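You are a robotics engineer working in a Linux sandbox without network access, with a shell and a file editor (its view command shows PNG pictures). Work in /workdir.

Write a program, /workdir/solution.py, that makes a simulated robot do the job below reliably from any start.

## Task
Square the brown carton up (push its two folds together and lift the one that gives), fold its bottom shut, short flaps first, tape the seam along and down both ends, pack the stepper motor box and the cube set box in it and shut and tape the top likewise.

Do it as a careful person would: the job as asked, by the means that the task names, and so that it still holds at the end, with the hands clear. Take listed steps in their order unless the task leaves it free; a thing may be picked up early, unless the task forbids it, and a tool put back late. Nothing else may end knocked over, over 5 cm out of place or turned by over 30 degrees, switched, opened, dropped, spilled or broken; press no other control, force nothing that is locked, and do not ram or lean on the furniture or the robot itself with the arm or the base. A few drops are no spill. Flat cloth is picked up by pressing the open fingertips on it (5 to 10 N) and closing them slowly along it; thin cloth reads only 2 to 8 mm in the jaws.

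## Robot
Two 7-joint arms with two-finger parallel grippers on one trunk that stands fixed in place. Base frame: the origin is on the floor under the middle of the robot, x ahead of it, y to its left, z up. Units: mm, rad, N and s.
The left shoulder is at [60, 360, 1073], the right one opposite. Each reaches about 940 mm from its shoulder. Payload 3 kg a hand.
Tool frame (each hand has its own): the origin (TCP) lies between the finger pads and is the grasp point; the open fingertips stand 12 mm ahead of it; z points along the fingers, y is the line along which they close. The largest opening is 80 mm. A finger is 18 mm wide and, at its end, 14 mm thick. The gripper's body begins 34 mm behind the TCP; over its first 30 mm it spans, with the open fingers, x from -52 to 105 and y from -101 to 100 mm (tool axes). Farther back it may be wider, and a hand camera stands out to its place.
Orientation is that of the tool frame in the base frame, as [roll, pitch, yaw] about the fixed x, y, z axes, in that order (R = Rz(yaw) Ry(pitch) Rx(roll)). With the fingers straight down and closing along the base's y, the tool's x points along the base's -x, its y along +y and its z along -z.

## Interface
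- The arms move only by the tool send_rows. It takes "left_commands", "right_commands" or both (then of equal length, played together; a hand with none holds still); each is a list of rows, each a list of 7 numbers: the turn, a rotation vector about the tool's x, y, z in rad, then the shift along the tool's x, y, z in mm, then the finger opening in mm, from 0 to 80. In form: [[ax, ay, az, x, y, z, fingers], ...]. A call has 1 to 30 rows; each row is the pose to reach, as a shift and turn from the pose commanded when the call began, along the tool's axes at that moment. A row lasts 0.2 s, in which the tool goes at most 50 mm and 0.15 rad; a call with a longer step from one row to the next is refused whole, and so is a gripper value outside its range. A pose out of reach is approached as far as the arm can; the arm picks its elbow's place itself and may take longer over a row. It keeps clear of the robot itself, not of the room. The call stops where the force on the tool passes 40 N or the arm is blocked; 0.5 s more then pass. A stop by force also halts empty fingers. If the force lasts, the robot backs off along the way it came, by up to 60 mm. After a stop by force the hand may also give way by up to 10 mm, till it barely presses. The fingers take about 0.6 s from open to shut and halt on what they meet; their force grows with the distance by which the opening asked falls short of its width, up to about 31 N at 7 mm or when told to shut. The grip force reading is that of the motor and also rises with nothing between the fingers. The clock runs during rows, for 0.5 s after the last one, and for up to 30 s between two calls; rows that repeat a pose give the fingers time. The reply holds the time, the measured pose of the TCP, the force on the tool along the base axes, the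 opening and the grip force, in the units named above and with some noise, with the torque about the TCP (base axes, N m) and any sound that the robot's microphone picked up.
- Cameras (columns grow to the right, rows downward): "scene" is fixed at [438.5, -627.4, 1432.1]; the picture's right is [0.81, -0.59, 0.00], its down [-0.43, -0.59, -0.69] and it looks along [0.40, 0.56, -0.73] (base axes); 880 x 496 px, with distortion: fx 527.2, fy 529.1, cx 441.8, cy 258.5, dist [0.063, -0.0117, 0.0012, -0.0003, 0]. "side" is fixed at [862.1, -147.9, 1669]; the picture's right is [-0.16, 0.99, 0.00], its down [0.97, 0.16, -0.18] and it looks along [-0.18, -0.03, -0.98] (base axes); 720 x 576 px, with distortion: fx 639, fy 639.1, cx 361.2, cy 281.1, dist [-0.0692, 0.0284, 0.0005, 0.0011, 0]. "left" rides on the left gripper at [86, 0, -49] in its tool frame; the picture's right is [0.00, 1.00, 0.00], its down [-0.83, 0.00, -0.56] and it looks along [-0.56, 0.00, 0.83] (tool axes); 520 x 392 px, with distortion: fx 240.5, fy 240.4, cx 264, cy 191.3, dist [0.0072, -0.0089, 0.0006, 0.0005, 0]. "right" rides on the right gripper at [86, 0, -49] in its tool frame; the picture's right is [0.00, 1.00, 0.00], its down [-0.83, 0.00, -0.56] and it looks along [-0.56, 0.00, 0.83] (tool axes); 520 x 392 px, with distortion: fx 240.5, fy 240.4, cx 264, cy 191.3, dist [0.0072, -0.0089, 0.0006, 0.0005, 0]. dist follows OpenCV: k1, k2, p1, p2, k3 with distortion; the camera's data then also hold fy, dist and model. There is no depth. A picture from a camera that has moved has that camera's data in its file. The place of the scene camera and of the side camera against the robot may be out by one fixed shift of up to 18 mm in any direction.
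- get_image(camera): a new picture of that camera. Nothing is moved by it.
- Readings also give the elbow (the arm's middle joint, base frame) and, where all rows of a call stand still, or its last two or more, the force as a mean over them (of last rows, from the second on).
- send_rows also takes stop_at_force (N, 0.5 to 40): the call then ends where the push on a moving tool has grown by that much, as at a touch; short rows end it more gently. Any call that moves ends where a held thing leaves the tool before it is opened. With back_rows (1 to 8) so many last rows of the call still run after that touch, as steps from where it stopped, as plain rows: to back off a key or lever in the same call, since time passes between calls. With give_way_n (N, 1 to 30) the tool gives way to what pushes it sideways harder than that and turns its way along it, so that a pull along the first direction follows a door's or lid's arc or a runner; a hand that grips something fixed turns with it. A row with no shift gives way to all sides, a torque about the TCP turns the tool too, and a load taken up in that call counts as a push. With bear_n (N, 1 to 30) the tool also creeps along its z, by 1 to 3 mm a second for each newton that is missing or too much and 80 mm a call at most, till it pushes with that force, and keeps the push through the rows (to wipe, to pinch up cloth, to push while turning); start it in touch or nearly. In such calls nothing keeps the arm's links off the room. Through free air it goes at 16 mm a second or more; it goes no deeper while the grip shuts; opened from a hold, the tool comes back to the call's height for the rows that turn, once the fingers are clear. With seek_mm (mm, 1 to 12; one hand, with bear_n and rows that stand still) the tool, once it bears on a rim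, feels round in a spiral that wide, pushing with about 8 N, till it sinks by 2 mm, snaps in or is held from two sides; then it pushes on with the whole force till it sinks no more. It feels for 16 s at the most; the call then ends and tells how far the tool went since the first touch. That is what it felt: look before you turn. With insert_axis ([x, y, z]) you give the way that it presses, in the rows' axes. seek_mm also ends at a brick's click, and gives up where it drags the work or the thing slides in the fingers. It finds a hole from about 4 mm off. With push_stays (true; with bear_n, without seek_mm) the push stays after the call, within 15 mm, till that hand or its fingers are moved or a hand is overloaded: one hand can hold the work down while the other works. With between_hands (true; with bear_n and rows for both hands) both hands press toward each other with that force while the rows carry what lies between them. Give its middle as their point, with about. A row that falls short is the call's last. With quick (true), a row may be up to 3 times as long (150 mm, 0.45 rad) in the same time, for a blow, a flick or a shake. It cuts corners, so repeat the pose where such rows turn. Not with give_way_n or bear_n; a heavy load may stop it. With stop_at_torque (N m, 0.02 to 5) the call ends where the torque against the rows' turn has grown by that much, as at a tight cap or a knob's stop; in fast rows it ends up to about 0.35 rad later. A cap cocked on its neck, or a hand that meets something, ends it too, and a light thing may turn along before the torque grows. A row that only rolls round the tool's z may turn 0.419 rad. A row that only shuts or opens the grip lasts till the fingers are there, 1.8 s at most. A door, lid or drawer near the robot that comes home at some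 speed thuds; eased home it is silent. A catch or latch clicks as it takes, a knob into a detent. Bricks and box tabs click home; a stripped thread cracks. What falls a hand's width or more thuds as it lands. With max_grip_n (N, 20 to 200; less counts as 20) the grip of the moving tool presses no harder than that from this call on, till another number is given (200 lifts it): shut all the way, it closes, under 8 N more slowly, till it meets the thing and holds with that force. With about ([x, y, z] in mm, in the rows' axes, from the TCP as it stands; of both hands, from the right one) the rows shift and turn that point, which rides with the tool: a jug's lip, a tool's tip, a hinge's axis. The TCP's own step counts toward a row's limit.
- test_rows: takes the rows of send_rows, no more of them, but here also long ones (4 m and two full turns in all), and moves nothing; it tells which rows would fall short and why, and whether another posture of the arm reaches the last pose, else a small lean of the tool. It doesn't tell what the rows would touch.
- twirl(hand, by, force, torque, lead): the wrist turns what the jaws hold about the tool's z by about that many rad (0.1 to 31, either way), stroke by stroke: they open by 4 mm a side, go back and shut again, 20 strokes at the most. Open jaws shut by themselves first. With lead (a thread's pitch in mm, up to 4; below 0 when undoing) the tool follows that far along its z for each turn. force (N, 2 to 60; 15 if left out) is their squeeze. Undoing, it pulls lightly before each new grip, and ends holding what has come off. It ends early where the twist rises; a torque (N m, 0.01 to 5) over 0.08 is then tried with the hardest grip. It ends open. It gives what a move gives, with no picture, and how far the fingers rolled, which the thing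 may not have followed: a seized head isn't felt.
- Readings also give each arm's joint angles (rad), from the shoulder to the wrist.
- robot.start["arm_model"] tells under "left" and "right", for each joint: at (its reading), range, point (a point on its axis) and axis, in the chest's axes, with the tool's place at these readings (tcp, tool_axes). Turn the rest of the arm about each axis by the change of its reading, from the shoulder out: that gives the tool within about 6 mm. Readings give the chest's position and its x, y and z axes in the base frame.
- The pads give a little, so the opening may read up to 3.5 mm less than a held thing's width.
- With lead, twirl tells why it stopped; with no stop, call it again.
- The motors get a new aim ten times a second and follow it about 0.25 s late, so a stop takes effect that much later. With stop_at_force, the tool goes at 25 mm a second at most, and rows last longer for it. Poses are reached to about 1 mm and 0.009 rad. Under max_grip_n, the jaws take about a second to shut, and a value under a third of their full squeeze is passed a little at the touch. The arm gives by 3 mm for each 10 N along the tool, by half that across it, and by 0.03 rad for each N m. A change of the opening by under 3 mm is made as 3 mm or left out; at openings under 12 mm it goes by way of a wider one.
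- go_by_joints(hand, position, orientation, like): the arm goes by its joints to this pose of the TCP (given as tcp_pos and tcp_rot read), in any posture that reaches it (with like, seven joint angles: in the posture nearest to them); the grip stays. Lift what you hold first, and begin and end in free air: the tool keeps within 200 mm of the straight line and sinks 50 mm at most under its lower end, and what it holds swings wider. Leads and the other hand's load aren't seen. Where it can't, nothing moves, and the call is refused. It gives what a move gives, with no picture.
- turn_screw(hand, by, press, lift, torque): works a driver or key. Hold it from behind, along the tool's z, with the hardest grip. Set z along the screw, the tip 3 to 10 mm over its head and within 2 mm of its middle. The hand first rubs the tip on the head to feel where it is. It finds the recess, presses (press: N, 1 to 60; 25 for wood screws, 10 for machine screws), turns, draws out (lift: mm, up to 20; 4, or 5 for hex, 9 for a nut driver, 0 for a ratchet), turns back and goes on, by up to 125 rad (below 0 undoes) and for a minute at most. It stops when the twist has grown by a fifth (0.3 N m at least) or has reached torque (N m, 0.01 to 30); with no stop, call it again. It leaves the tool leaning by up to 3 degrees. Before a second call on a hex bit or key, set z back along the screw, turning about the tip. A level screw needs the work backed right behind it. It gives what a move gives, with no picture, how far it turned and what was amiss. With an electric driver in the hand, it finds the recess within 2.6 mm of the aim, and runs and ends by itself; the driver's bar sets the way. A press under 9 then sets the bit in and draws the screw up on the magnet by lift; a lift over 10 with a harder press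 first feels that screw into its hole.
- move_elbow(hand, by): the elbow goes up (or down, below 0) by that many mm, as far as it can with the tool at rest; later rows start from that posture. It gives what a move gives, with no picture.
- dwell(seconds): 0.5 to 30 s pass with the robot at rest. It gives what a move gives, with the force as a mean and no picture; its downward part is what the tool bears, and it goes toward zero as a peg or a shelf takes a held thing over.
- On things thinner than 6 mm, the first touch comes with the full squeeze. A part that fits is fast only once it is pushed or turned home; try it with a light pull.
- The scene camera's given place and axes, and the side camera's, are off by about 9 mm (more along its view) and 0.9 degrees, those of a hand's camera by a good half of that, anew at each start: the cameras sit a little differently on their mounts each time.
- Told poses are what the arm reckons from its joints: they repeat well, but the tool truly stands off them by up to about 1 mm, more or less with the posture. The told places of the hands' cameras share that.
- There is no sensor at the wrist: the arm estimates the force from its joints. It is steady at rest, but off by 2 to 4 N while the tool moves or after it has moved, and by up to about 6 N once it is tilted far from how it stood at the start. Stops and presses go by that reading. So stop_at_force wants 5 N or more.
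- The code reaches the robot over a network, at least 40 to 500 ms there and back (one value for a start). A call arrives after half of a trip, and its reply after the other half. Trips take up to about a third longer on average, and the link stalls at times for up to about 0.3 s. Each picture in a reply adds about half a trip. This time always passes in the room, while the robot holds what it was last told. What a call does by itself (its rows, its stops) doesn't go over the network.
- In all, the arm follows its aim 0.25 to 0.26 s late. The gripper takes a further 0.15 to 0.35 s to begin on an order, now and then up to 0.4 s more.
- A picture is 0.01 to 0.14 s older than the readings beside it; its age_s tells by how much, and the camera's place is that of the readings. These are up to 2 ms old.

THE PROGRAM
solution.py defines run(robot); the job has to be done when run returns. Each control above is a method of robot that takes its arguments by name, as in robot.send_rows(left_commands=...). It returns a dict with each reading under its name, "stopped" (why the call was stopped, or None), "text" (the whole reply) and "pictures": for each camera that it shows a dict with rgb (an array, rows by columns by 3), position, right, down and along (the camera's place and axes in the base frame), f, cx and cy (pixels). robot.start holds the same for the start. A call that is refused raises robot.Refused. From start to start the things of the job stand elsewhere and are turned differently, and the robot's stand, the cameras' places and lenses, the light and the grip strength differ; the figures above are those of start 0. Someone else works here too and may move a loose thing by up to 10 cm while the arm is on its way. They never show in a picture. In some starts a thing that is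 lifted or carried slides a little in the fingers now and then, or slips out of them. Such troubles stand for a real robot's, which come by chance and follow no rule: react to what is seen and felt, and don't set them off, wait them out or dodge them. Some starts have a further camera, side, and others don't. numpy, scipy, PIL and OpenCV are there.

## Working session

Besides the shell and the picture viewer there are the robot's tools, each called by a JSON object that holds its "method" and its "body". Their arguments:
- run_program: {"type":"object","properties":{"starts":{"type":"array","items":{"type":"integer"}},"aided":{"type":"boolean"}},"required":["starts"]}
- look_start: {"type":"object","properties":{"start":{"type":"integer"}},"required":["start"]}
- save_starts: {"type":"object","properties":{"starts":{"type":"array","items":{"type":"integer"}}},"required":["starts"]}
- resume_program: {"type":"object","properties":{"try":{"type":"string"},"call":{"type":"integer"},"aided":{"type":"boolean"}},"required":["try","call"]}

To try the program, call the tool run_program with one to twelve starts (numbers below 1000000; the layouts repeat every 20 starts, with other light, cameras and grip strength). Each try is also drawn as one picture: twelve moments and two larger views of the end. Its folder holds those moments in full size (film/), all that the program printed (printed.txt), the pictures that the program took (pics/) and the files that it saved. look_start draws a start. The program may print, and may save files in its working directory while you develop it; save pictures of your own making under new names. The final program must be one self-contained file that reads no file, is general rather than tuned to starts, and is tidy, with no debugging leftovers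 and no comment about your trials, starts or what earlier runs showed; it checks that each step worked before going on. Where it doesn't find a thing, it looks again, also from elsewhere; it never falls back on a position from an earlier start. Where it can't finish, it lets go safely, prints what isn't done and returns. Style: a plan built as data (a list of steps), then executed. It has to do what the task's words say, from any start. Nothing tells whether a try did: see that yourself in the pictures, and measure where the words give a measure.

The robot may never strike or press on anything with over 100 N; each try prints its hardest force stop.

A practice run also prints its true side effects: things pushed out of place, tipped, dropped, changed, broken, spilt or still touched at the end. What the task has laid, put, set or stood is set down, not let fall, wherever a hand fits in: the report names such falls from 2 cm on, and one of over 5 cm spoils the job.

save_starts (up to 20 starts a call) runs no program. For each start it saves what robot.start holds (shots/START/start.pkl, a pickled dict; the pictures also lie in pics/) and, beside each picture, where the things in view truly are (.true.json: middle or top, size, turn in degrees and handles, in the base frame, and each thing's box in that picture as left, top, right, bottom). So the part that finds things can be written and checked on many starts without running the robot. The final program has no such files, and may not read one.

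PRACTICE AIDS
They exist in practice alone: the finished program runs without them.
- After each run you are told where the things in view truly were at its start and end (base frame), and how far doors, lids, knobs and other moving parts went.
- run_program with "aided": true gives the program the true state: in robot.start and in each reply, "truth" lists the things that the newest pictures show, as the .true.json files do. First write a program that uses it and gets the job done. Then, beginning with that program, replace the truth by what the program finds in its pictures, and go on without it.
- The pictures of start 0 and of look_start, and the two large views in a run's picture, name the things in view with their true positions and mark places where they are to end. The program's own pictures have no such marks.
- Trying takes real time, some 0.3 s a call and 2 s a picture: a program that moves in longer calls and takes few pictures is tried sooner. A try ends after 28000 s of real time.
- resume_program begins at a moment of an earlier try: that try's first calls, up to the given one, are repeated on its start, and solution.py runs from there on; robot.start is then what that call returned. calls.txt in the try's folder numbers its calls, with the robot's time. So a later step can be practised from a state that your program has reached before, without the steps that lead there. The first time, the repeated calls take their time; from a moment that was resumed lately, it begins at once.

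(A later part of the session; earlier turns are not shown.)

```bash
cd /workdir && wc -l fin/*
```

```text
   88 fin/a_head.py
  125 fin/b_models.py
  345 fin/c_vision.py
  117 fin/d_arms.py
  124 fin/e_job.py
  182 fin/f_boxes.py
  158 fin/g_carton.py
   99 fin/h_flaps.py
  115 fin/i_tape.py
   61 fin/j_plan.py
 1414 total
```

```bash
cd /workdir && cat fin/a_head.py fin/b_models.py
```

```text
"""Square a flat carton, shut and tape its bottom, pack two boxes in it, shut and tape its top.

Things are found with the two hand cameras, by fitting their shapes to coloured outlines.
The job is the list PLAN at the end of the file. Lengths are in mm, angles in degrees.
"""
import itertools
from dataclasses import dataclass, replace

import cv2
import numpy as np
from scipy.optimize import least_squares
from scipy.spatial.transform import Rotation


class Trouble(Exception):
    """A step did not go as meant; it may be tried again."""


class Hopeless(Exception):
    """A step cannot be done at all."""


# ---------------------------------------------------------------- geometry

X, Y, Z = np.eye(3)


def unit(v):
    return np.asarray(v, float) / np.linalg.norm(v)


def sin_cos(angle):
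    return np.sin(np.radians(angle)), np.cos(np.radians(angle))


def wrap(angle, period=360):
    return (angle + period / 2) % period - period / 2


def heading(yaw):
    s, c = sin_cos(yaw)
    return np.array([c, s, 0.0])


def yaw_of(v):
    return np.degrees(np.arctan2(v[1], v[0]))


def turn(axis, angle):
    return Rotation.from_rotvec(unit(axis) * np.radians(angle)).as_matrix()


def pose(position, rotation=np.eye(3)):
    T = np.eye(4)
    T[:3, :3], T[:3, 3] = rotation, position
    return T


def moved(T, by):
    return pose(T[:3, 3] + by, T[:3, :3])


def carry(T, points):
    return np.asarray(points) @ T[:3, :3].T + T[:3, 3]


def facing(z, x):
    """Axes with this z, and with their x as near to the given one as may be."""
    z = unit(z)
    y = unit(np.cross(z, x))
    return np.column_stack([np.cross(y, z), y, z])


def leaning(side, lean=0):
    """Fingers down with the camera on this side, and the wrist leant over to it."""
    s, c = sin_cos(lean)
    return facing(-Z * c - unit(side) * s, unit(side) * c - Z * s)


def fingertip(point, rotation, edge=0):
    """The tool pose that has the fingers' end at this point; edge 1 is their edge by the camera."""
    return pose(point - rotation @ [9 * edge, 0, 12], rotation)


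def flat_distance(a, b):
    return np.hypot(a[0] - b[0], a[1] - b[1])


# ---------------------------------------------------------------- shapes: lists of convex parts

LENGTH, WIDTH, BOARD, FLAP = 200.0, 140.0, 3.2, 70.5
LONG_HINGE, SHORT_HINGE = 45.7, 41.8        # from the middle of the walls to the flaps' creases
FLAT = 2.3                                  # the angle between the walls of the flat carton
STEPPER, CUBE = 'stepper motor box', 'cube set box'
BOX_SIZE = {STEPPER: (70.0, 50.0, 50.0), CUBE: (80.0, 55.0, 30.0)}
BOX_COLOUR = {STEPPER: 'blue', CUBE: 'green'}
ROLLER = np.array([141.5, -50.5, 0.0])      # in the gun's frame, whose x runs from handle to nose
GUN_HEIGHT = 29.0                           # of that frame over the bench
CORNERS = np.array(list(itertools.product((-1.0, 1.0), repeat=3)))


def block(xs, ys, zs):
    return np.array(list(itertools.product(xs, ys, zs)), float)


def disc(x, y, zs, radius):
    rim = np.linspace(0, 2 * np.pi, 24, endpoint=False)
    return np.array([[x + radius * np.cos(a), y + radius * np.sin(a), z] for a in rim for z in zs])


def placed(T, parts):
    return [carry(T, part) for part in parts]


def lowest(parts):
    return np.vstack(parts)[:, 2].min()


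def highest(parts):
    return np.vstack(parts)[:, 2].max()


@dataclass(frozen=True)
class Carton:
    """The carton at rest on the bench.

    Its frame lies at its middle, with x along the long walls and z toward the end that is worked on.
    Flaps are listed by their side (-y, +x, +y, -x); 0 is straight out and 90 is shut."""
    bench: float
    x: float
    y: float
    yaw: float
    wall: float = FLAT
    flaps: tuple = (0, 0, 0, 0)
    other_flaps: float = 0
    roll: float = 90
    pitch: float = 0

    def shape(self):
        s, c = sin_cos(self.wall)
        long, short = X * LENGTH / 2, np.array([c, s, 0]) * WIDTH / 2
        parts = []
        for i, (middle, along) in enumerate(((-short, long), (long, short), (short, -long), (-long, -short))):
            way = unit(along)
            out = np.array([way[1], -way[0], 0])
            middle, hinge = middle + out * BOARD / 2, (LONG_HINGE, SHORT_HINGE)[i % 2]
            parts.append(middle + CORNERS @ [along, out * BOARD / 2, Z * hinge])
            for end, angle in ((Z, self.flaps[i]), (-Z, self.other_flaps)):
                s, c = sin_cos(angle)
                reach = (end * c - out * s) * FLAP / 2
                parts.append(middle + end * hinge + reach
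                             + CORNERS @ [along - 3.5 * way, (out * c + end * s) * BOARD / 2, reach])
        return parts

    def axes(self):
        return Rotation.from_euler('xyz', [self.roll, self.pitch, self.yaw], degrees=True).as_matrix()

    def parts(self):
        parts = placed(pose([self.x, self.y, 0], self.axes()), self.shape())
        return [part + rise for rise in [Z * (self.bench - lowest(parts))] for part in parts]

    def frame(self):
        return pose(np.mean(self.parts()[::3], axis=(0, 1)), self.axes())

    def mouth(self):
        """The same frame, at the level of the long flaps' creases."""
        return self.frame() @ pose(Z * LONG_HINGE)


@dataclass(frozen=True)
class Box:
    """A box at rest on a level; its size is given as it stands, the longer side first."""
    level: float
    x: float
    y: float
    yaw: float
    size: tuple

    def frame(self):
        return pose([self.x, self.y, self.level], turn(Z, self.yaw))

    def parts(self):
        return placed(self.frame(), [(CORNERS + Z) * self.size / 2])


GUN_RED = [block((-150.5, -24), (-26.5, -7), (-10.5, 15)), disc(36.2, 10, (25.3,), 36.4)]
GUN_BODY = [block((-152, -24), (-28, -6), (-15, 16)), block((-30, 154), (-63, 65), (-29, 26))]


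def finger_shape(opening):
    return [block((-9, 9), (s * opening / 2, s * (opening / 2 + thick)), zs)
            for s in (-1, 1) for thick, zs in ((14, (-8, 12)), (19, (-20, -8)), (26, (-36, -20)))]


def hand_shape(opening):
    return finger_shape(opening) + [block((-24, 24), (-101, 101), (-100, -35)),
                                    block((-52, -20), (-15, 15), (-85, -45)),
                                    block((20, 106), (-17, 17), (-85, -47))]


def clearance(parts, others):
    """A lower bound of the gap between two sets of blocks; below 0 where they overlap."""
    least = np.inf
    for a, b in itertools.product(parts, others):
        edges = [part[[4, 2, 1]] - part[0] for part in (a, b)]
        ways = np.vstack([*edges, np.cross(edges[0][:, None], edges[1][None]).reshape(-1, 3)])
        size = np.linalg.norm(ways, axis=1)
        ways = ways[size > 1e-6] / size[size > 1e-6, None]
        p, q = a @ ways.T, b @ ways.T
        least = min(least, np.maximum(p.min(0) - q.max(0), q.min(0) - p.max(0)).max())
    return least
```

```bash
cd /workdir && cat fin/c_vision.py
```

```text
# ---------------------------------------------------------------- seeing

CAMERA_PLACE = np.array([86.0, 0.0, -49.0])     # in the tool frame
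CAMERA_AXES = np.column_stack([[0, 1, 0], [-0.8262, 0, -0.5634], [-0.5634, 0, 0.8262]])
CARD_TINT = np.array([0.17, -0.19])             # log(red / green), log(blue / green), less the bench's


def looking(eye, target):
    """The tool pose that has its camera at eye and the target in mid picture, fingers down."""
    along = unit(np.subtract(target, eye))
    right = unit(np.cross(along, -Z))
    R = np.column_stack([right, np.cross(along, right), along]) @ CAMERA_AXES.T
    return pose(eye - R @ CAMERA_PLACE, R)


def orbit(target, azimuth, elevation, distance):
    s, c = sin_cos(elevation)
    return looking(target + distance * (heading(azimuth) * c + Z * s), target)


class Camera:
    """What has been learnt of a hand camera: how it sits on its mount, and its colour cast."""

    def __init__(self):
        self.mount = np.eye(4)
        self.bench_tint = None


class View:
    """One picture of a hand camera."""

    def __init__(self, picture, camera, tool, opening):
        self.camera, self.tool, self.layers = camera, tool, {}
        self.lens = np.array([[picture['f'], 0, picture['cx']], [0, picture['fy'], picture['cy']], [0, 0, 1]])
        self.told = pose(picture['position'], Rotation.from_matrix(
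            np.column_stack([picture['right'], picture['down'], picture['along']])).as_matrix())
        rgb = cv2.undistort(picture['rgb'], self.lens, np.array(picture['dist'], float))
        light = np.log(cv2.GaussianBlur(rgb.astype(np.float32), (0, 0), 0.7) + 4)
        self.tint = light[..., [0, 2]] - light[..., [1]]
        self.light = light.mean(2)
        hidden = cv2.dilate(self.mask(placed(tool, finger_shape(opening))), np.ones((27, 27), np.uint8))
        self.usable = np.pad(1 - hidden[5:-5, 5:-5], 5).astype(np.float32)

    def project(self, points):
        T = self.told @ self.camera.mount
        local = (points - T[:3, 3]) @ T[:3, :3] @ self.lens.T
        return local[..., :2] / np.maximum(local[..., 2:], 8.0)

    def mask(self, parts):
        image = np.zeros(self.light.shape, np.uint8)
        for part in parts:
            corners = np.clip(self.project(part), -3000, 3000)
            cv2.fillConvexPoly(image, cv2.convexHull(np.round(corners * 8).astype(np.int32)), 1, shift=3)
        return image

    def layer(self, colour):
        """How far each pixel has this colour, from 0 to 1."""
        if colour not in self.layers:
            red, blue = np.moveaxis(self.tint - self.camera.bench_tint, 2, 0)
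            brown = (red * CARD_TINT[0] + blue * CARD_TINT[1]) / (CARD_TINT @ CARD_TINT)
            off = np.abs(red * CARD_TINT[1] - blue * CARD_TINT[0]) / (CARD_TINT @ CARD_TINT)
            if colour == 'blue':
                share = self.solid((blue - red > 0.65) & (blue > 0.1 - 0.9 * red), blue - red, 0.09)
            elif colour == 'green':
                share = self.solid((red < -0.2) & (blue < 0.1 - 0.9 * red), -red - blue / 2, 0.06)
            else:
                share = {'card': np.where(off < 0.4 + 0.35 * brown, (brown - 0.1) / 0.9, 0),
                         'bench': 2 - np.hypot(red, blue) / 0.04,
                         'tape': np.where(red < -blue, (-blue - 0.45) / 0.25, 0),
                         'red': (red + blue - 0.15) / 0.6 * (red > 0.2)}[colour]
            self.layers[colour] = np.clip(share, 0, 1).astype(np.float32)
        return self.layers[colour]

    def solid(self, strong, strength, faint):
        """A box's whole face: its strong colour, the thin rims of it round the white labels, and those."""
        ridges = cv2.morphologyEx(strength.astype(np.float32), cv2.MORPH_TOPHAT, np.ones((7, 7), np.uint8))
        blobs = (strong | (ridges > faint) & (strength > 1.3 * faint) & (self.light > 3.8)).astype(np.uint8)
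        count, labels = cv2.connectedComponents(blobs)
        solid = np.zeros(blobs.shape, np.uint8)
        for label in np.flatnonzero(np.bincount(labels[strong], minlength=count) > 15):
            core = np.argwhere(strong & (labels == label))
            points = np.argwhere(labels == label)
            points = points[np.hypot(*(points - core.mean(0)).T) < 1.2 * np.hypot(*np.ptp(core, axis=0))]
            cv2.fillConvexPoly(solid, cv2.convexHull(points[:, ::-1].astype(np.int32)), 1)
        return cv2.GaussianBlur(solid.astype(np.float32), (0, 0), 0.6)


def sample(image, pixels):
    pixels = pixels.astype(np.float32)
    return cv2.remap(image, pixels[..., 0], pixels[..., 1], cv2.INTER_LINEAR, borderValue=0)


def overlap(parts, views, colour):
    """How well the shape covers the colour and no more: 1 where they agree in all the views."""
    hit = size = spill = rim = 0.0
    for view in views:
        inside = view.mask(parts)
        x, y, w, h = cv2.boundingRect(inside)
        crop = np.s_[max(y - 8, 0):y + h + 8, max(x - 8, 0):x + w + 8]
        inside, usable, share = inside[crop], view.usable[crop], view.layer(colour)[crop]
        around = (cv2.dilate(inside, np.ones((13, 13), np.uint8)) - inside) * usable
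        inside = inside * usable
        hit, size = hit + (share * inside).sum(), size + inside.sum()
        spill, rim = spill + (share * around).sum(), rim + around.sum()
    return hit / (size + 30) - 0.5 * spill / (rim + 30)


def search(shape, guess, doubt, views, colour):
    """Roughly fit the numbers of shape(numbers), one at a time, so that the shape covers the colour."""
    votes = [(2 * view.layer(colour) - 1) * view.usable for view in views]

    def worth(values):
        parts = shape(values)
        return (sum(vote[view.mask(parts) > 0].sum() for view, vote in zip(views, votes))
                - 40 * np.sum(np.abs(values - guess) / doubt))

    numbers = guess
    for scale, loose in ((1, 3), (0.3, 3), (1, None), (0.3, None), (0.1, None)):
        for i in np.flatnonzero(doubt[:loose] > 3):
            steps = np.outer(np.linspace(-2, 2, 9) * doubt[i] * scale, np.eye(len(guess))[i])
            numbers = max(numbers + steps, key=worth)
    return numbers


def outline_matches(parts, view, colour, reach):
    """Points on the shape's outline, each with the nearby edge of the colour along its normal."""
    starts, ends, shares, normals = [], [], [], []
    corners, first = view.project(np.vstack(parts)), 0
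    for part in parts:
        ring = first + cv2.convexHull(corners[first:first + len(part)].astype(np.float32), returnPoints=False)[:, 0]
        first += len(part)
        for i, j in zip(ring, np.roll(ring, -1)):
            edge = corners[j] - corners[i]
            count = int(min(np.hypot(*edge) / 4, 150))
            if count:
                starts, ends = starts + [i] * count, ends + [j] * count
                shares += list((np.arange(count) + 0.5) / count)
                normals += [unit([edge[1], -edge[0]])] * count
    if not starts:
        return None
    blend = np.zeros((len(starts), len(corners)))
    blend[np.arange(len(starts)), starts] = 1 - np.array(shares)
    blend[np.arange(len(starts)), ends] = shares
    pixels, normals = view.project(blend @ np.vstack(parts)), np.array(normals)
    steps = np.arange(-reach - 3, reach + 3.1, 0.5)
    lines = pixels[:, None] + steps[:, None] * normals[:, None]
    inner = sample(view.mask(parts).astype(np.float32), pixels[:, None] + np.array([[2], [4]]) * normals[:, None])
    bell = np.arange(-6, 7) * np.exp(-np.arange(-6, 7) ** 2 / 14)
    drop = cv2.filter2D(sample(view.layer(colour), lines), -1, -bell[None] / bell[7:].sum())
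    drop *= cv2.erode(sample(view.usable, lines), np.ones((1, 13), np.uint8)) > 0.99
    best = 6 + np.argmax((drop * (1 - 0.3 * np.abs(steps) / reach))[:, 6:-6], axis=1)
    before, peak, after = (drop[np.arange(len(best)), best + k] for k in (-1, 0, 1))
    offset = steps[best] + np.clip(0.25 * (after - before) / np.maximum(2 * peak - before - after, 1e-4), -0.5, 0.5)
    shown = (inner.max(1) < 0.3) & (sample(view.usable, pixels[:, None])[:, 0] > 0.99)
    found = shown & (peak > 0.35)
    return blend[found], normals[found], (pixels + offset[:, None] * normals)[found], shown.sum()


def align(shape, guess, doubt, views, colour, reaches=(14, 8, 4, 3)):
    """Fit the numbers of shape(numbers) to the views; doubt is how far each may be out.

    Returns the numbers and the share of the outline that lies on an edge of the colour."""
    numbers = guess = np.array(guess, float)
    for reach in reaches:
        parts = shape(numbers)
        matches = [(view, *m) for view in views for m in [outline_matches(parts, view, colour, reach)] if m]

        def misses(values):
            corners = np.vstack(shape(values))
            return np.concatenate([((view.project(blend @ corners) - edge) * normals).sum(1)
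                                   for view, blend, normals, edge, _ in matches] + [np.zeros(0)])

        def cost(values):
            miss = misses(values)
            return np.r_[miss / (1 + (miss / (reach / 5)) ** 2) ** 0.35, (values - guess) / doubt]

        numbers = least_squares(cost, numbers, x_scale=doubt, max_nfev=15).x
    return numbers, (np.abs(misses(numbers)) < 2).sum() / (sum(m[-1] for m in matches) + 10)


class Map:
    """The bench seen from above, on a grid."""

    STEP = 5.0
    xs, ys = np.arange(330, 1150, STEP), np.arange(-850, 600, STEP)

    @classmethod
    def layers(cls, views, colour, height):
        """For each view the colour at this height, and whether the view shows the place."""
        grid = np.stack(np.broadcast_arrays(cls.xs[:, None], cls.ys[None], height), -1)
        pixels = [view.project(grid) for view in views]
        shown = np.array([sample(view.usable, p) > 0.99 for view, p in zip(views, pixels)])
        return np.array([sample(view.layer(colour), p) for view, p in zip(views, pixels)]) * shown, shown

    @classmethod
    def mean(cls, views, colour, height):
        shares, shown = cls.layers(views, colour, height)
        return (shares.sum(0) / (shown.sum(0) + 0.2)).astype(np.float32)

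    @classmethod
    def places(cls, image, parts, yaws, count=4):
        """The likeliest (x, y, yaw) of these parts' footprint in a map, best first."""
        half = int(np.hypot(*np.vstack(parts)[:, :2].T).max() / cls.STEP) + 6
        found = []
        for yaw in yaws:
            inside = np.zeros((2 * half + 1,) * 2, np.uint8)
            for part in placed(pose([0, 0, 0], turn(Z, yaw)), parts):
                cells = np.round(part[:, 1::-1] / cls.STEP + half).astype(np.int32)
                cv2.fillConvexPoly(inside, cv2.convexHull(cells), 1)
            around = cv2.dilate(inside, np.ones((9, 9), np.uint8)) - inside
            score = cv2.filter2D(image, -1, inside / inside.sum() - 0.6 * around / around.sum(),
                                 borderType=cv2.BORDER_CONSTANT)
            for _ in range(count):
                i, j = np.unravel_index(score.argmax(), score.shape)
                found.append((score[i, j], cls.xs[i], cls.ys[j], yaw))
                cv2.circle(score, (int(j), int(i)), 14, -1, -1)
        chosen = []
        for _, *place in sorted(found, reverse=True):
            if len(chosen) < count and all(np.hypot(place[0] - p[0], place[1] - p[1]) > 60 for p in chosen):
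                chosen.append(place)
        return chosen


def bench_tint(views, height):
    """The commonest pale, warm tint in the space before the robot."""
    grid = np.stack(np.meshgrid(np.arange(560, 1000, 6), np.arange(-550, 350, 6), [height]), -1)[:, :, 0]
    tints = np.vstack([sample(v.tint, v.project(grid))[sample(v.usable, v.project(grid)) > 0.99] for v in views])
    counts, reds, blues = np.histogram2d(*tints.T, bins=(26, 28), range=((-0.09, 0.17), (-0.28, 0.0)))
    i, j = np.unravel_index(cv2.GaussianBlur(counts, (0, 0), 1).argmax(), counts.shape)
    return np.median(tints[np.hypot(*(tints - [reds[i], blues[j]]).T) < 0.04], axis=0)


def bench_edges(views, bench):
    """x of the bench's near edge and y of its left end."""
    top = (Map.mean(views, 'bench', bench) > 0.6).astype(np.uint8)
    top = cv2.morphologyEx(top, cv2.MORPH_OPEN, np.ones((5, 5), np.uint8)).astype(bool)
    columns = top[:, (np.abs(Map.ys) < 300) & top.any(0)]
    near = np.percentile(Map.xs[columns.argmax(0)], 25)
    rows = top[(Map.xs > near) & (Map.xs < near + 280) & top.any(1)]
    return near, np.median(Map.ys[::-1][rows[:, ::-1].argmax(1)])


def find_flat_carton(views, bench):
    """The flat carton or None; its yaw runs from the fold nearer to its slots to the other."""
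    def shape(numbers):
        return Carton(bench, *numbers).parts()

    def slot_contrast(x, y, yaw):
        T = pose([x, y, bench + 11], turn(Z, yaw))
        lines = [carry(T, block(np.arange(u - 9, u + 10, 1.5), np.r_[-105:-50:5, 55:110:5], [0])).reshape(13, -1, 3)
                 for u in (-30, 30)]
        contrast = np.zeros(2)
        for view in views:
            pixels = [view.project(line) for line in lines]
            if all(sample(view.usable, p).min() > 0.99 for p in pixels):
                contrast += [np.mean(np.ptp(sample(view.light, p), axis=0)) for p in pixels]
        return contrast

    places = Map.places(Map.mean(views, 'card', bench + 8), shape((0, 0, 0)), range(-180, 0, 4), 2)
    (x, y, yaw), fit = max((align(shape, p, (30, 30, 10), views, 'card') for p in places), key=lambda f: f[1])
    near, far = slot_contrast(x, y, yaw)
    if fit < 0.3 or overlap(shape((x, y, yaw)), views, 'card') < 0.6 or near == far:
        return None
    place, _ = align(shape, (x, y, wrap(yaw if near > far else yaw + 180)), (10, 10, 3), views, 'card', (5, 3))
    return Carton(bench, *place)


def calibrate(cameras, views, carton):
    """Fit the cameras' mounts and the bench's height to the flat carton, seen from all round."""
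    def shape(numbers):
        for camera, mount in zip(cameras, numbers[4:].reshape(-1, 6)):
            camera.mount = pose(mount[:3], Rotation.from_rotvec(np.radians(mount[3:])).as_matrix())
        return Carton(*numbers[:4]).parts()

    guess = np.r_[carton.bench, carton.x, carton.y, carton.yaw, np.zeros(6 * len(cameras))]
    doubt = np.r_[40, 30, 30, 10, np.tile([4, 4, 4, 0.8, 0.8, 0.8], len(cameras))]
    numbers, fit = align(shape, guess, doubt, views, 'card', (20, 14, 8, 5, 3, 3))
    shape(numbers)
    return Carton(*numbers[:4]) if fit > 0.6 else None


def find_carton(views, expected):
    """The carton, lying or standing as expected but anywhere near and with its folds measured, or None."""
    def carton(numbers):
        return replace(expected, x=numbers[0], y=numbers[1], yaw=numbers[2], wall=numbers[3],
                       flaps=tuple(numbers[4:]))

    def shape(numbers):
        return carton(numbers).parts()

    upright = expected.roll == expected.pitch == 0
    guess = np.r_[expected.x, expected.y, expected.yaw, expected.wall, expected.flaps]
    doubt = np.r_[40, 40, 15, 40 if expected.roll else 0.5 if expected.other_flaps else 6, [45 if upright else 2] * 4]
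    numbers = search(shape, guess, doubt, views, 'card')
    numbers, fit = align(shape, numbers, np.minimum(doubt, 12), views, 'card', (8, 5, 3))
    return carton(numbers) if fit > 0.6 and overlap(shape(numbers), views, 'card') > 0.75 else None


def tape_shown(carton, views):
    """How much of the far end, the seam and the near end bears tape, each from 0 to 1."""
    mouth, shares, across = carton.mouth(), [], (-14, 14)
    for points, out in ((block([103], across, range(-44, -6, 4)), X), (block(range(-96, 97, 6), across, [2]), Z),
                        (block([-103], across, range(-44, -6, 4)), -X)):
        points, out = carry(mouth, points), mouth[:3, :3] @ out
        view = max(views, key=lambda v: unit(v.told[:3, 3] - points.mean(0)) @ out)
        shares.append(np.mean(sample(view.layer('tape'), view.project(points[None])) > 0.5))
    return shares


def refit_box(name, box, views, reaches=(14, 8, 4, 3)):
    """The box fitted from about where it is, and how well it then agrees with the views."""
    def shape(numbers):
        return Box(box.level, *numbers, box.size).parts()

    place, fit = align(shape, (box.x, box.y, box.yaw), (40, 40, 60), views, BOX_COLOUR[name], reaches)
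    return Box(box.level, *place, box.size), (fit + overlap(shape(place), views, BOX_COLOUR[name])) / 2


def find_box(name, views, level):
    """The box, on whichever face it rests, or None."""
    colour, (a, b, c) = BOX_COLOUR[name], BOX_SIZE[name]
    best, score = None, 0.55
    for x, y, _ in Map.places(Map.mean(views, colour, level + c * 0.6), [CORNERS * 28], [0], 3):
        near = [v for v in views if overlap([CORNERS * 15 + [x, y, level + 20]], [v], colour) > 0.05]
        for size, yaw in itertools.product({(a, b, c), (a, c, b), (b, c, a)} if near else (), (0, 45, 90, 135)):
            box, worth = refit_box(name, Box(level, x, y, yaw, size), near, (20, 10, 5, 3))
            worth += 0.03 * (size == (a, b, c))
            if worth > score:
                best, score = box, worth
    return best


def find_gun(views, bench):
    """The pose of the tape gun as it lies on the bench, or None."""
    def frame(numbers):
        return pose([*numbers[:2], bench + GUN_HEIGHT], turn(Z, numbers[2]))

    def shape(numbers):
        return placed(frame(numbers), GUN_RED)

    places = Map.places(Map.mean(views, 'red', bench + 45), GUN_RED, range(-180, 180, 6), 2)
    place, fit = max((align(shape, p, (30, 30, 15), views, 'red') for p in places), key=lambda f: f[1])
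    return frame(place) if fit > 0.4 and overlap(shape(place), views, 'red') > 0.6 else None
```

```bash
cd /workdir && cat fin/d_arms.py fin/e_job.py
```

```text
# ---------------------------------------------------------------- moving

HANDS = ('left', 'right')
SIDE = {'left': 1, 'right': -1}
SHOULDER = {hand: np.array([60.0, 360.0 * SIDE[hand], 1073.0]) for hand in HANDS}
WRIST_MIDDLE = {'left': -65, 'right': 40}       # the middle of the yaws that each wrist can take
DOWN = leaning(-X)
REST = {hand: pose([500, 360 * SIDE[hand], 1080], DOWN) for hand in HANDS}
EASY_JOINTS = [0.0, -0.3, 0.0, 2.4, 0.0, 1.1, 0.0]


def coordinates(hand, T):
    """A pose as position, tilt from straight down and yaw; a line in these never overwinds the wrist."""
    axis = np.cross(-Z, T[:3, 2])
    tilt = axis * np.arctan2(np.linalg.norm(axis), -T[2, 2]) / (np.linalg.norm(axis) + 1e-9)
    yaw = yaw_of(Rotation.from_rotvec(-tilt).apply(-T[:3, 0]))
    return np.r_[T[:3, 3], np.degrees(tilt), WRIST_MIDDLE[hand] + wrap(yaw - WRIST_MIDDLE[hand])]


def line(hand, start, end, count):
    """So many poses from just after start to end."""
    return [pose(c[:3], Rotation.from_rotvec(np.radians(c[3:6])).as_matrix() @ turn(Z, c[6]) @ DOWN)
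            for c in np.linspace(coordinates(hand, start), coordinates(hand, end), count + 1)[1:]]


def within_arm(hand, T):
    """A first, rough test of reach."""
    return np.linalg.norm(T[:3, 3] - 210 * T[:3, 2] - SHOULDER[hand]) < 790


class Arms:
    """Both arms. A way is a pose or a list of poses; the hands pass those of their ways together."""

    def __init__(self, robot):
        self.robot, self.reply, self.sounds = robot, robot.start, []
        self.aim = {hand: self.at(hand) for hand in HANDS}
        self.grip = {hand: min(max(self.opening(hand), 0), 80) for hand in HANDS}

    def at(self, hand):
        return pose(self.reply[hand + '_tcp_pos'],
                    Rotation.from_euler('xyz', self.reply[hand + '_tcp_rot']).as_matrix())

    def force(self, hand):
        return np.array(self.reply[hand + '_contact_force'])

    def opening(self, hand):
        return self.reply[hand + '_opening']

    def paths(self, ways, step, spin):
        """The ways cut into steps of at most so many mm and degrees."""
        ways = {hand: way if isinstance(way, list) else [way] for hand, way in ways.items()}
        paths = {hand: [self.aim[hand]] for hand in ways}
        for k in range(max(map(len, ways.values()))):
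            legs = {hand: (paths[hand][-1], way[min(k, len(way) - 1)]) for hand, way in ways.items()}
            spans = [coordinates(hand, end) - coordinates(hand, start) for hand, (start, end) in legs.items()]
            count = max(max(np.linalg.norm(d[:3]) / step, (np.linalg.norm(d[3:6]) + abs(d[6])) / spin) for d in spans)
            for hand, leg in legs.items():
                paths[hand] += line(hand, *leg, int(np.ceil(count - 1e-3)))
        return {hand: path[1:] for hand, path in paths.items()}

    def commands(self, paths):
        rows = {}
        for hand, path in paths.items():
            steps = [np.linalg.inv(self.aim[hand]) @ T for T in path]
            rows[hand + '_commands'] = [np.r_[Rotation.from_matrix(T[:3, :3]).as_rotvec(), T[:3, 3],
                                              self.grip[hand]].tolist() for T in steps]
        return rows

    def reaches(self, **ways):
        paths = {hand: path or [self.aim[hand]] for hand, path in self.paths(ways, 250, 45).items()}
        try:
            return self.robot.test_rows(**self.commands(paths))['text'].startswith('every row is in reach')
        except self.robot.Refused:
            return False

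    def move(self, step=40, spin=8, settle=0, grips=None, touch=None, **ways):
        """Follow the ways. With touch (N), stop at such a push and tell whether there was one."""
        self.grip.update(grips or {})
        paths = self.paths(ways, step, spin)
        for hand, path in paths.items():
            path += (path or [self.aim[hand]])[-1:] * settle
        for first in range(0, max(map(len, paths.values())), 30):
            part = {hand: path[first:first + 30] for hand, path in paths.items()}
            self.hear(self.robot.send_rows(**self.commands(part), **({'stop_at_force': touch} if touch else {})))
            stopped = self.reply['stopped'] or ('out of reach' in self.reply['text'] and 'a pose is out of reach')
            if stopped:
                self.aim.update({hand: self.at(hand) for hand in paths})
                if touch and 'as was asked' in stopped:
                    return True
                raise Trouble(stopped.split(';')[0])
            self.aim.update({hand: path[-1] for hand, path in part.items()})
        return False

    def hear(self, reply):
        self.reply = reply
        self.sounds += [word for text in reply['text'].split('\n') if text.startswith('heard')
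                        for word in text.replace(',', ' ').split()[1:]]

    def jaws(self, **grips):
        self.move(settle=5, grips=grips, **{hand: self.aim[hand] for hand in grips})

    def wait(self, seconds):
        self.hear(self.robot.dwell(seconds=seconds))

    def ease(self, hand):
        """Take an easy posture at the present pose, which also makes the aim exact again."""
        T = self.aim[hand]
        try:
            self.hear(self.robot.go_by_joints(
                hand=hand, position=T[:3, 3].tolist(), like=EASY_JOINTS,
                orientation=Rotation.from_matrix(T[:3, :3]).as_euler('xyz').tolist()))
        except self.robot.Refused:
            return
        if self.reply['stopped']:
            self.aim[hand] = self.at(hand)


# ---------------------------------------------------------------- the job's state, and looking for things

WIDE_LOOKS = [{'left': looking([470, 230, 1190], [740, 130, 740]), 'right': looking([470, -330, 1190], [740, -400, 740])},
              {'left': looking([600, 330, 1230], [700, -50, 740]), 'right': looking([600, -330, 1230], [720, -120, 740])},
              {'left': looking([560, 150, 1230], [720, 300, 740]), 'right': looking([560, -450, 1230], [780, -600, 740])}]
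ROUND_LOOKS = [((145, 55, 420), (-135, 55, 420)), ((125, 70, 400), (-115, 38, 400)), ((120, 55, 280), (-85, 52, 340)),
               ((85, 52, 340), (-110, 74, 400)), ((105, 38, 400), (-125, 56, 280))]
CARTON_LOOKS = [((130, 50, 340), (-60, 50, 340)), ((110, 50, 400), (-100, 50, 400)), ((150, 55, 420), (-140, 55, 420))]


class Job:
    """The robot, and what is known of the bench and the things on it."""

    def __init__(self, robot):
        self.arms = Arms(robot)
        self.cameras = {hand: Camera() for hand in HANDS}
        self.bench, self.near_edge, self.left_end = 750.0, None, None
        self.carton, self.gun, self.boxes = None, None, {}
        self.views = []

    def station(self):
        """(x, y, yaw) at which both hands can work on the standing carton."""
        return max(685, self.near_edge + 90), np.clip(self.left_end - 340, -90, -45), -15

    def headroom(self):
        return max(self.bench + 110, highest(self.carton.parts()) + 20 if self.carton else 0)

    def high(self, T, hang=0):
        """This pose, raised till the hand, and what hangs that far under it, clears everything."""
        low = min(lowest(placed(T, hand_shape(80))), T[2, 3] - hang)
        return moved(T, Z * max(self.headroom() - low, 0))

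    def over(self, hand, goal, hang=0):
        """A way straight up, over everything and straight down."""
        start = self.arms.aim[hand]
        return [self.high(T, hang) for T in [start] + line(hand, start, goal, 4)] + [goal]

    def reaches(self, **goals):
        return self.arms.reaches(**{hand: self.over(hand, goal) for hand, goal in goals.items()})

    def travel(self, grips=None, **goals):
        self.arms.move(**{hand: self.high(self.arms.aim[hand]) for hand in goals})
        self.arms.move(grips=grips, settle=1, **{hand: self.over(hand, goal) for hand, goal in goals.items()})

    def rest(self, *hands):
        self.travel(grips=dict.fromkeys(hands, 80), **{hand: REST[hand] for hand in hands})

    def view(self, hand):
        picture = self.arms.robot.get_image(camera=hand)['pictures'][hand]
        return View(picture, self.cameras[hand], self.arms.at(hand), self.arms.opening(hand))

    def look(self, poses):
        """Pictures from these poses, or from one of them where the arms can't take both."""
        for hands in (list(poses), *([hand] for hand in poses)):
            goals = {hand: poses[hand] if hand in hands else REST[hand] for hand in HANDS}
            if self.reaches(**goals):
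                self.travel(grips=dict.fromkeys(hands, 80), **goals)
                self.views = [self.view(hand) for hand in hands]
                return self.views
        return []

    def seek(self, name, find, looks):
        """Look from one place after another till the thing is found."""
        for poses in looks + WIDE_LOOKS:
            views = self.look(poses)
            found = find(views) if views else None
            if found is not None:
                return found
        raise Trouble(f'the {name} is not to be seen')

    def close_looks(self, hand, target):
        azimuth = yaw_of(SHOULDER[hand] - target)
        return [{hand: orbit(target, azimuth + off, 58, distance)} for off, distance in ((0, 300), (-40, 360), (40, 360))]

    def see_carton(self, **expected):
        """Measure the carton, which is expected to have changed so."""
        old = self.carton = replace(self.carton, **expected)
        target = np.array([old.x, old.y, (self.bench + highest(old.parts())) / 2])
        looks = [{hand: orbit(target, *angles) for hand, angles in zip(HANDS, pair)} for pair in CARTON_LOOKS]
        self.carton = self.seek('carton', lambda views: find_carton(views, old), looks)
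        return self.carton

    def see_box(self, name):
        old = self.boxes[name]
        looks = self.close_looks('left' if old.y > -30 else 'right', np.array([old.x, old.y, self.bench + 20]))
        self.boxes[name] = self.seek(name, lambda views: find_box(name, views, self.bench), looks)
        return self.boxes[name]

    def see_gun(self):
        looks = self.close_looks('right', carry(self.gun, [-40, 0, 0]))
        self.gun = self.seek('tape gun', lambda views: find_gun(views, self.bench), looks)
        return self.gun


def survey(job):
    """Find the flat carton, set the cameras right on it, then find the bench's edges and the other things."""
    wide = []

    def flat_carton(views):
        wide.extend(views)
        for camera in job.cameras.values():
            camera.bench_tint = bench_tint([v for v in wide if v.camera is camera] or wide, job.bench)
        return find_flat_carton(wide, job.bench)

    rough = job.seek('flat carton', flat_carton, [])
    views = list(wide)
    middle = np.array([rough.x, rough.y, job.bench])
    left_middle = np.array([690, max(rough.y, -60), job.bench])
    for left, right in ROUND_LOOKS:
        views += job.look({'left': looking(carry(orbit(left_middle, *left), CAMERA_PLACE), (left_middle + middle) / 2),
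                           'right': orbit(np.minimum(middle, [730, np.inf, np.inf]), *right)})
    job.carton = calibrate(list(job.cameras.values()), views, rough)
    if job.carton is None:
        raise Trouble('the pictures of the flat carton do not agree')
    job.bench = job.carton.bench
    job.near_edge, job.left_end = bench_edges(views, job.bench)
    for name in BOX_SIZE:
        job.boxes[name] = find_box(name, views, job.bench) or job.seek(
            name, lambda more: find_box(name, more, job.bench), [])
    job.gun = find_gun(views, job.bench)
    if job.gun is None:
        job.gun = job.seek('tape gun', lambda more: find_gun(more, job.bench), [])
```

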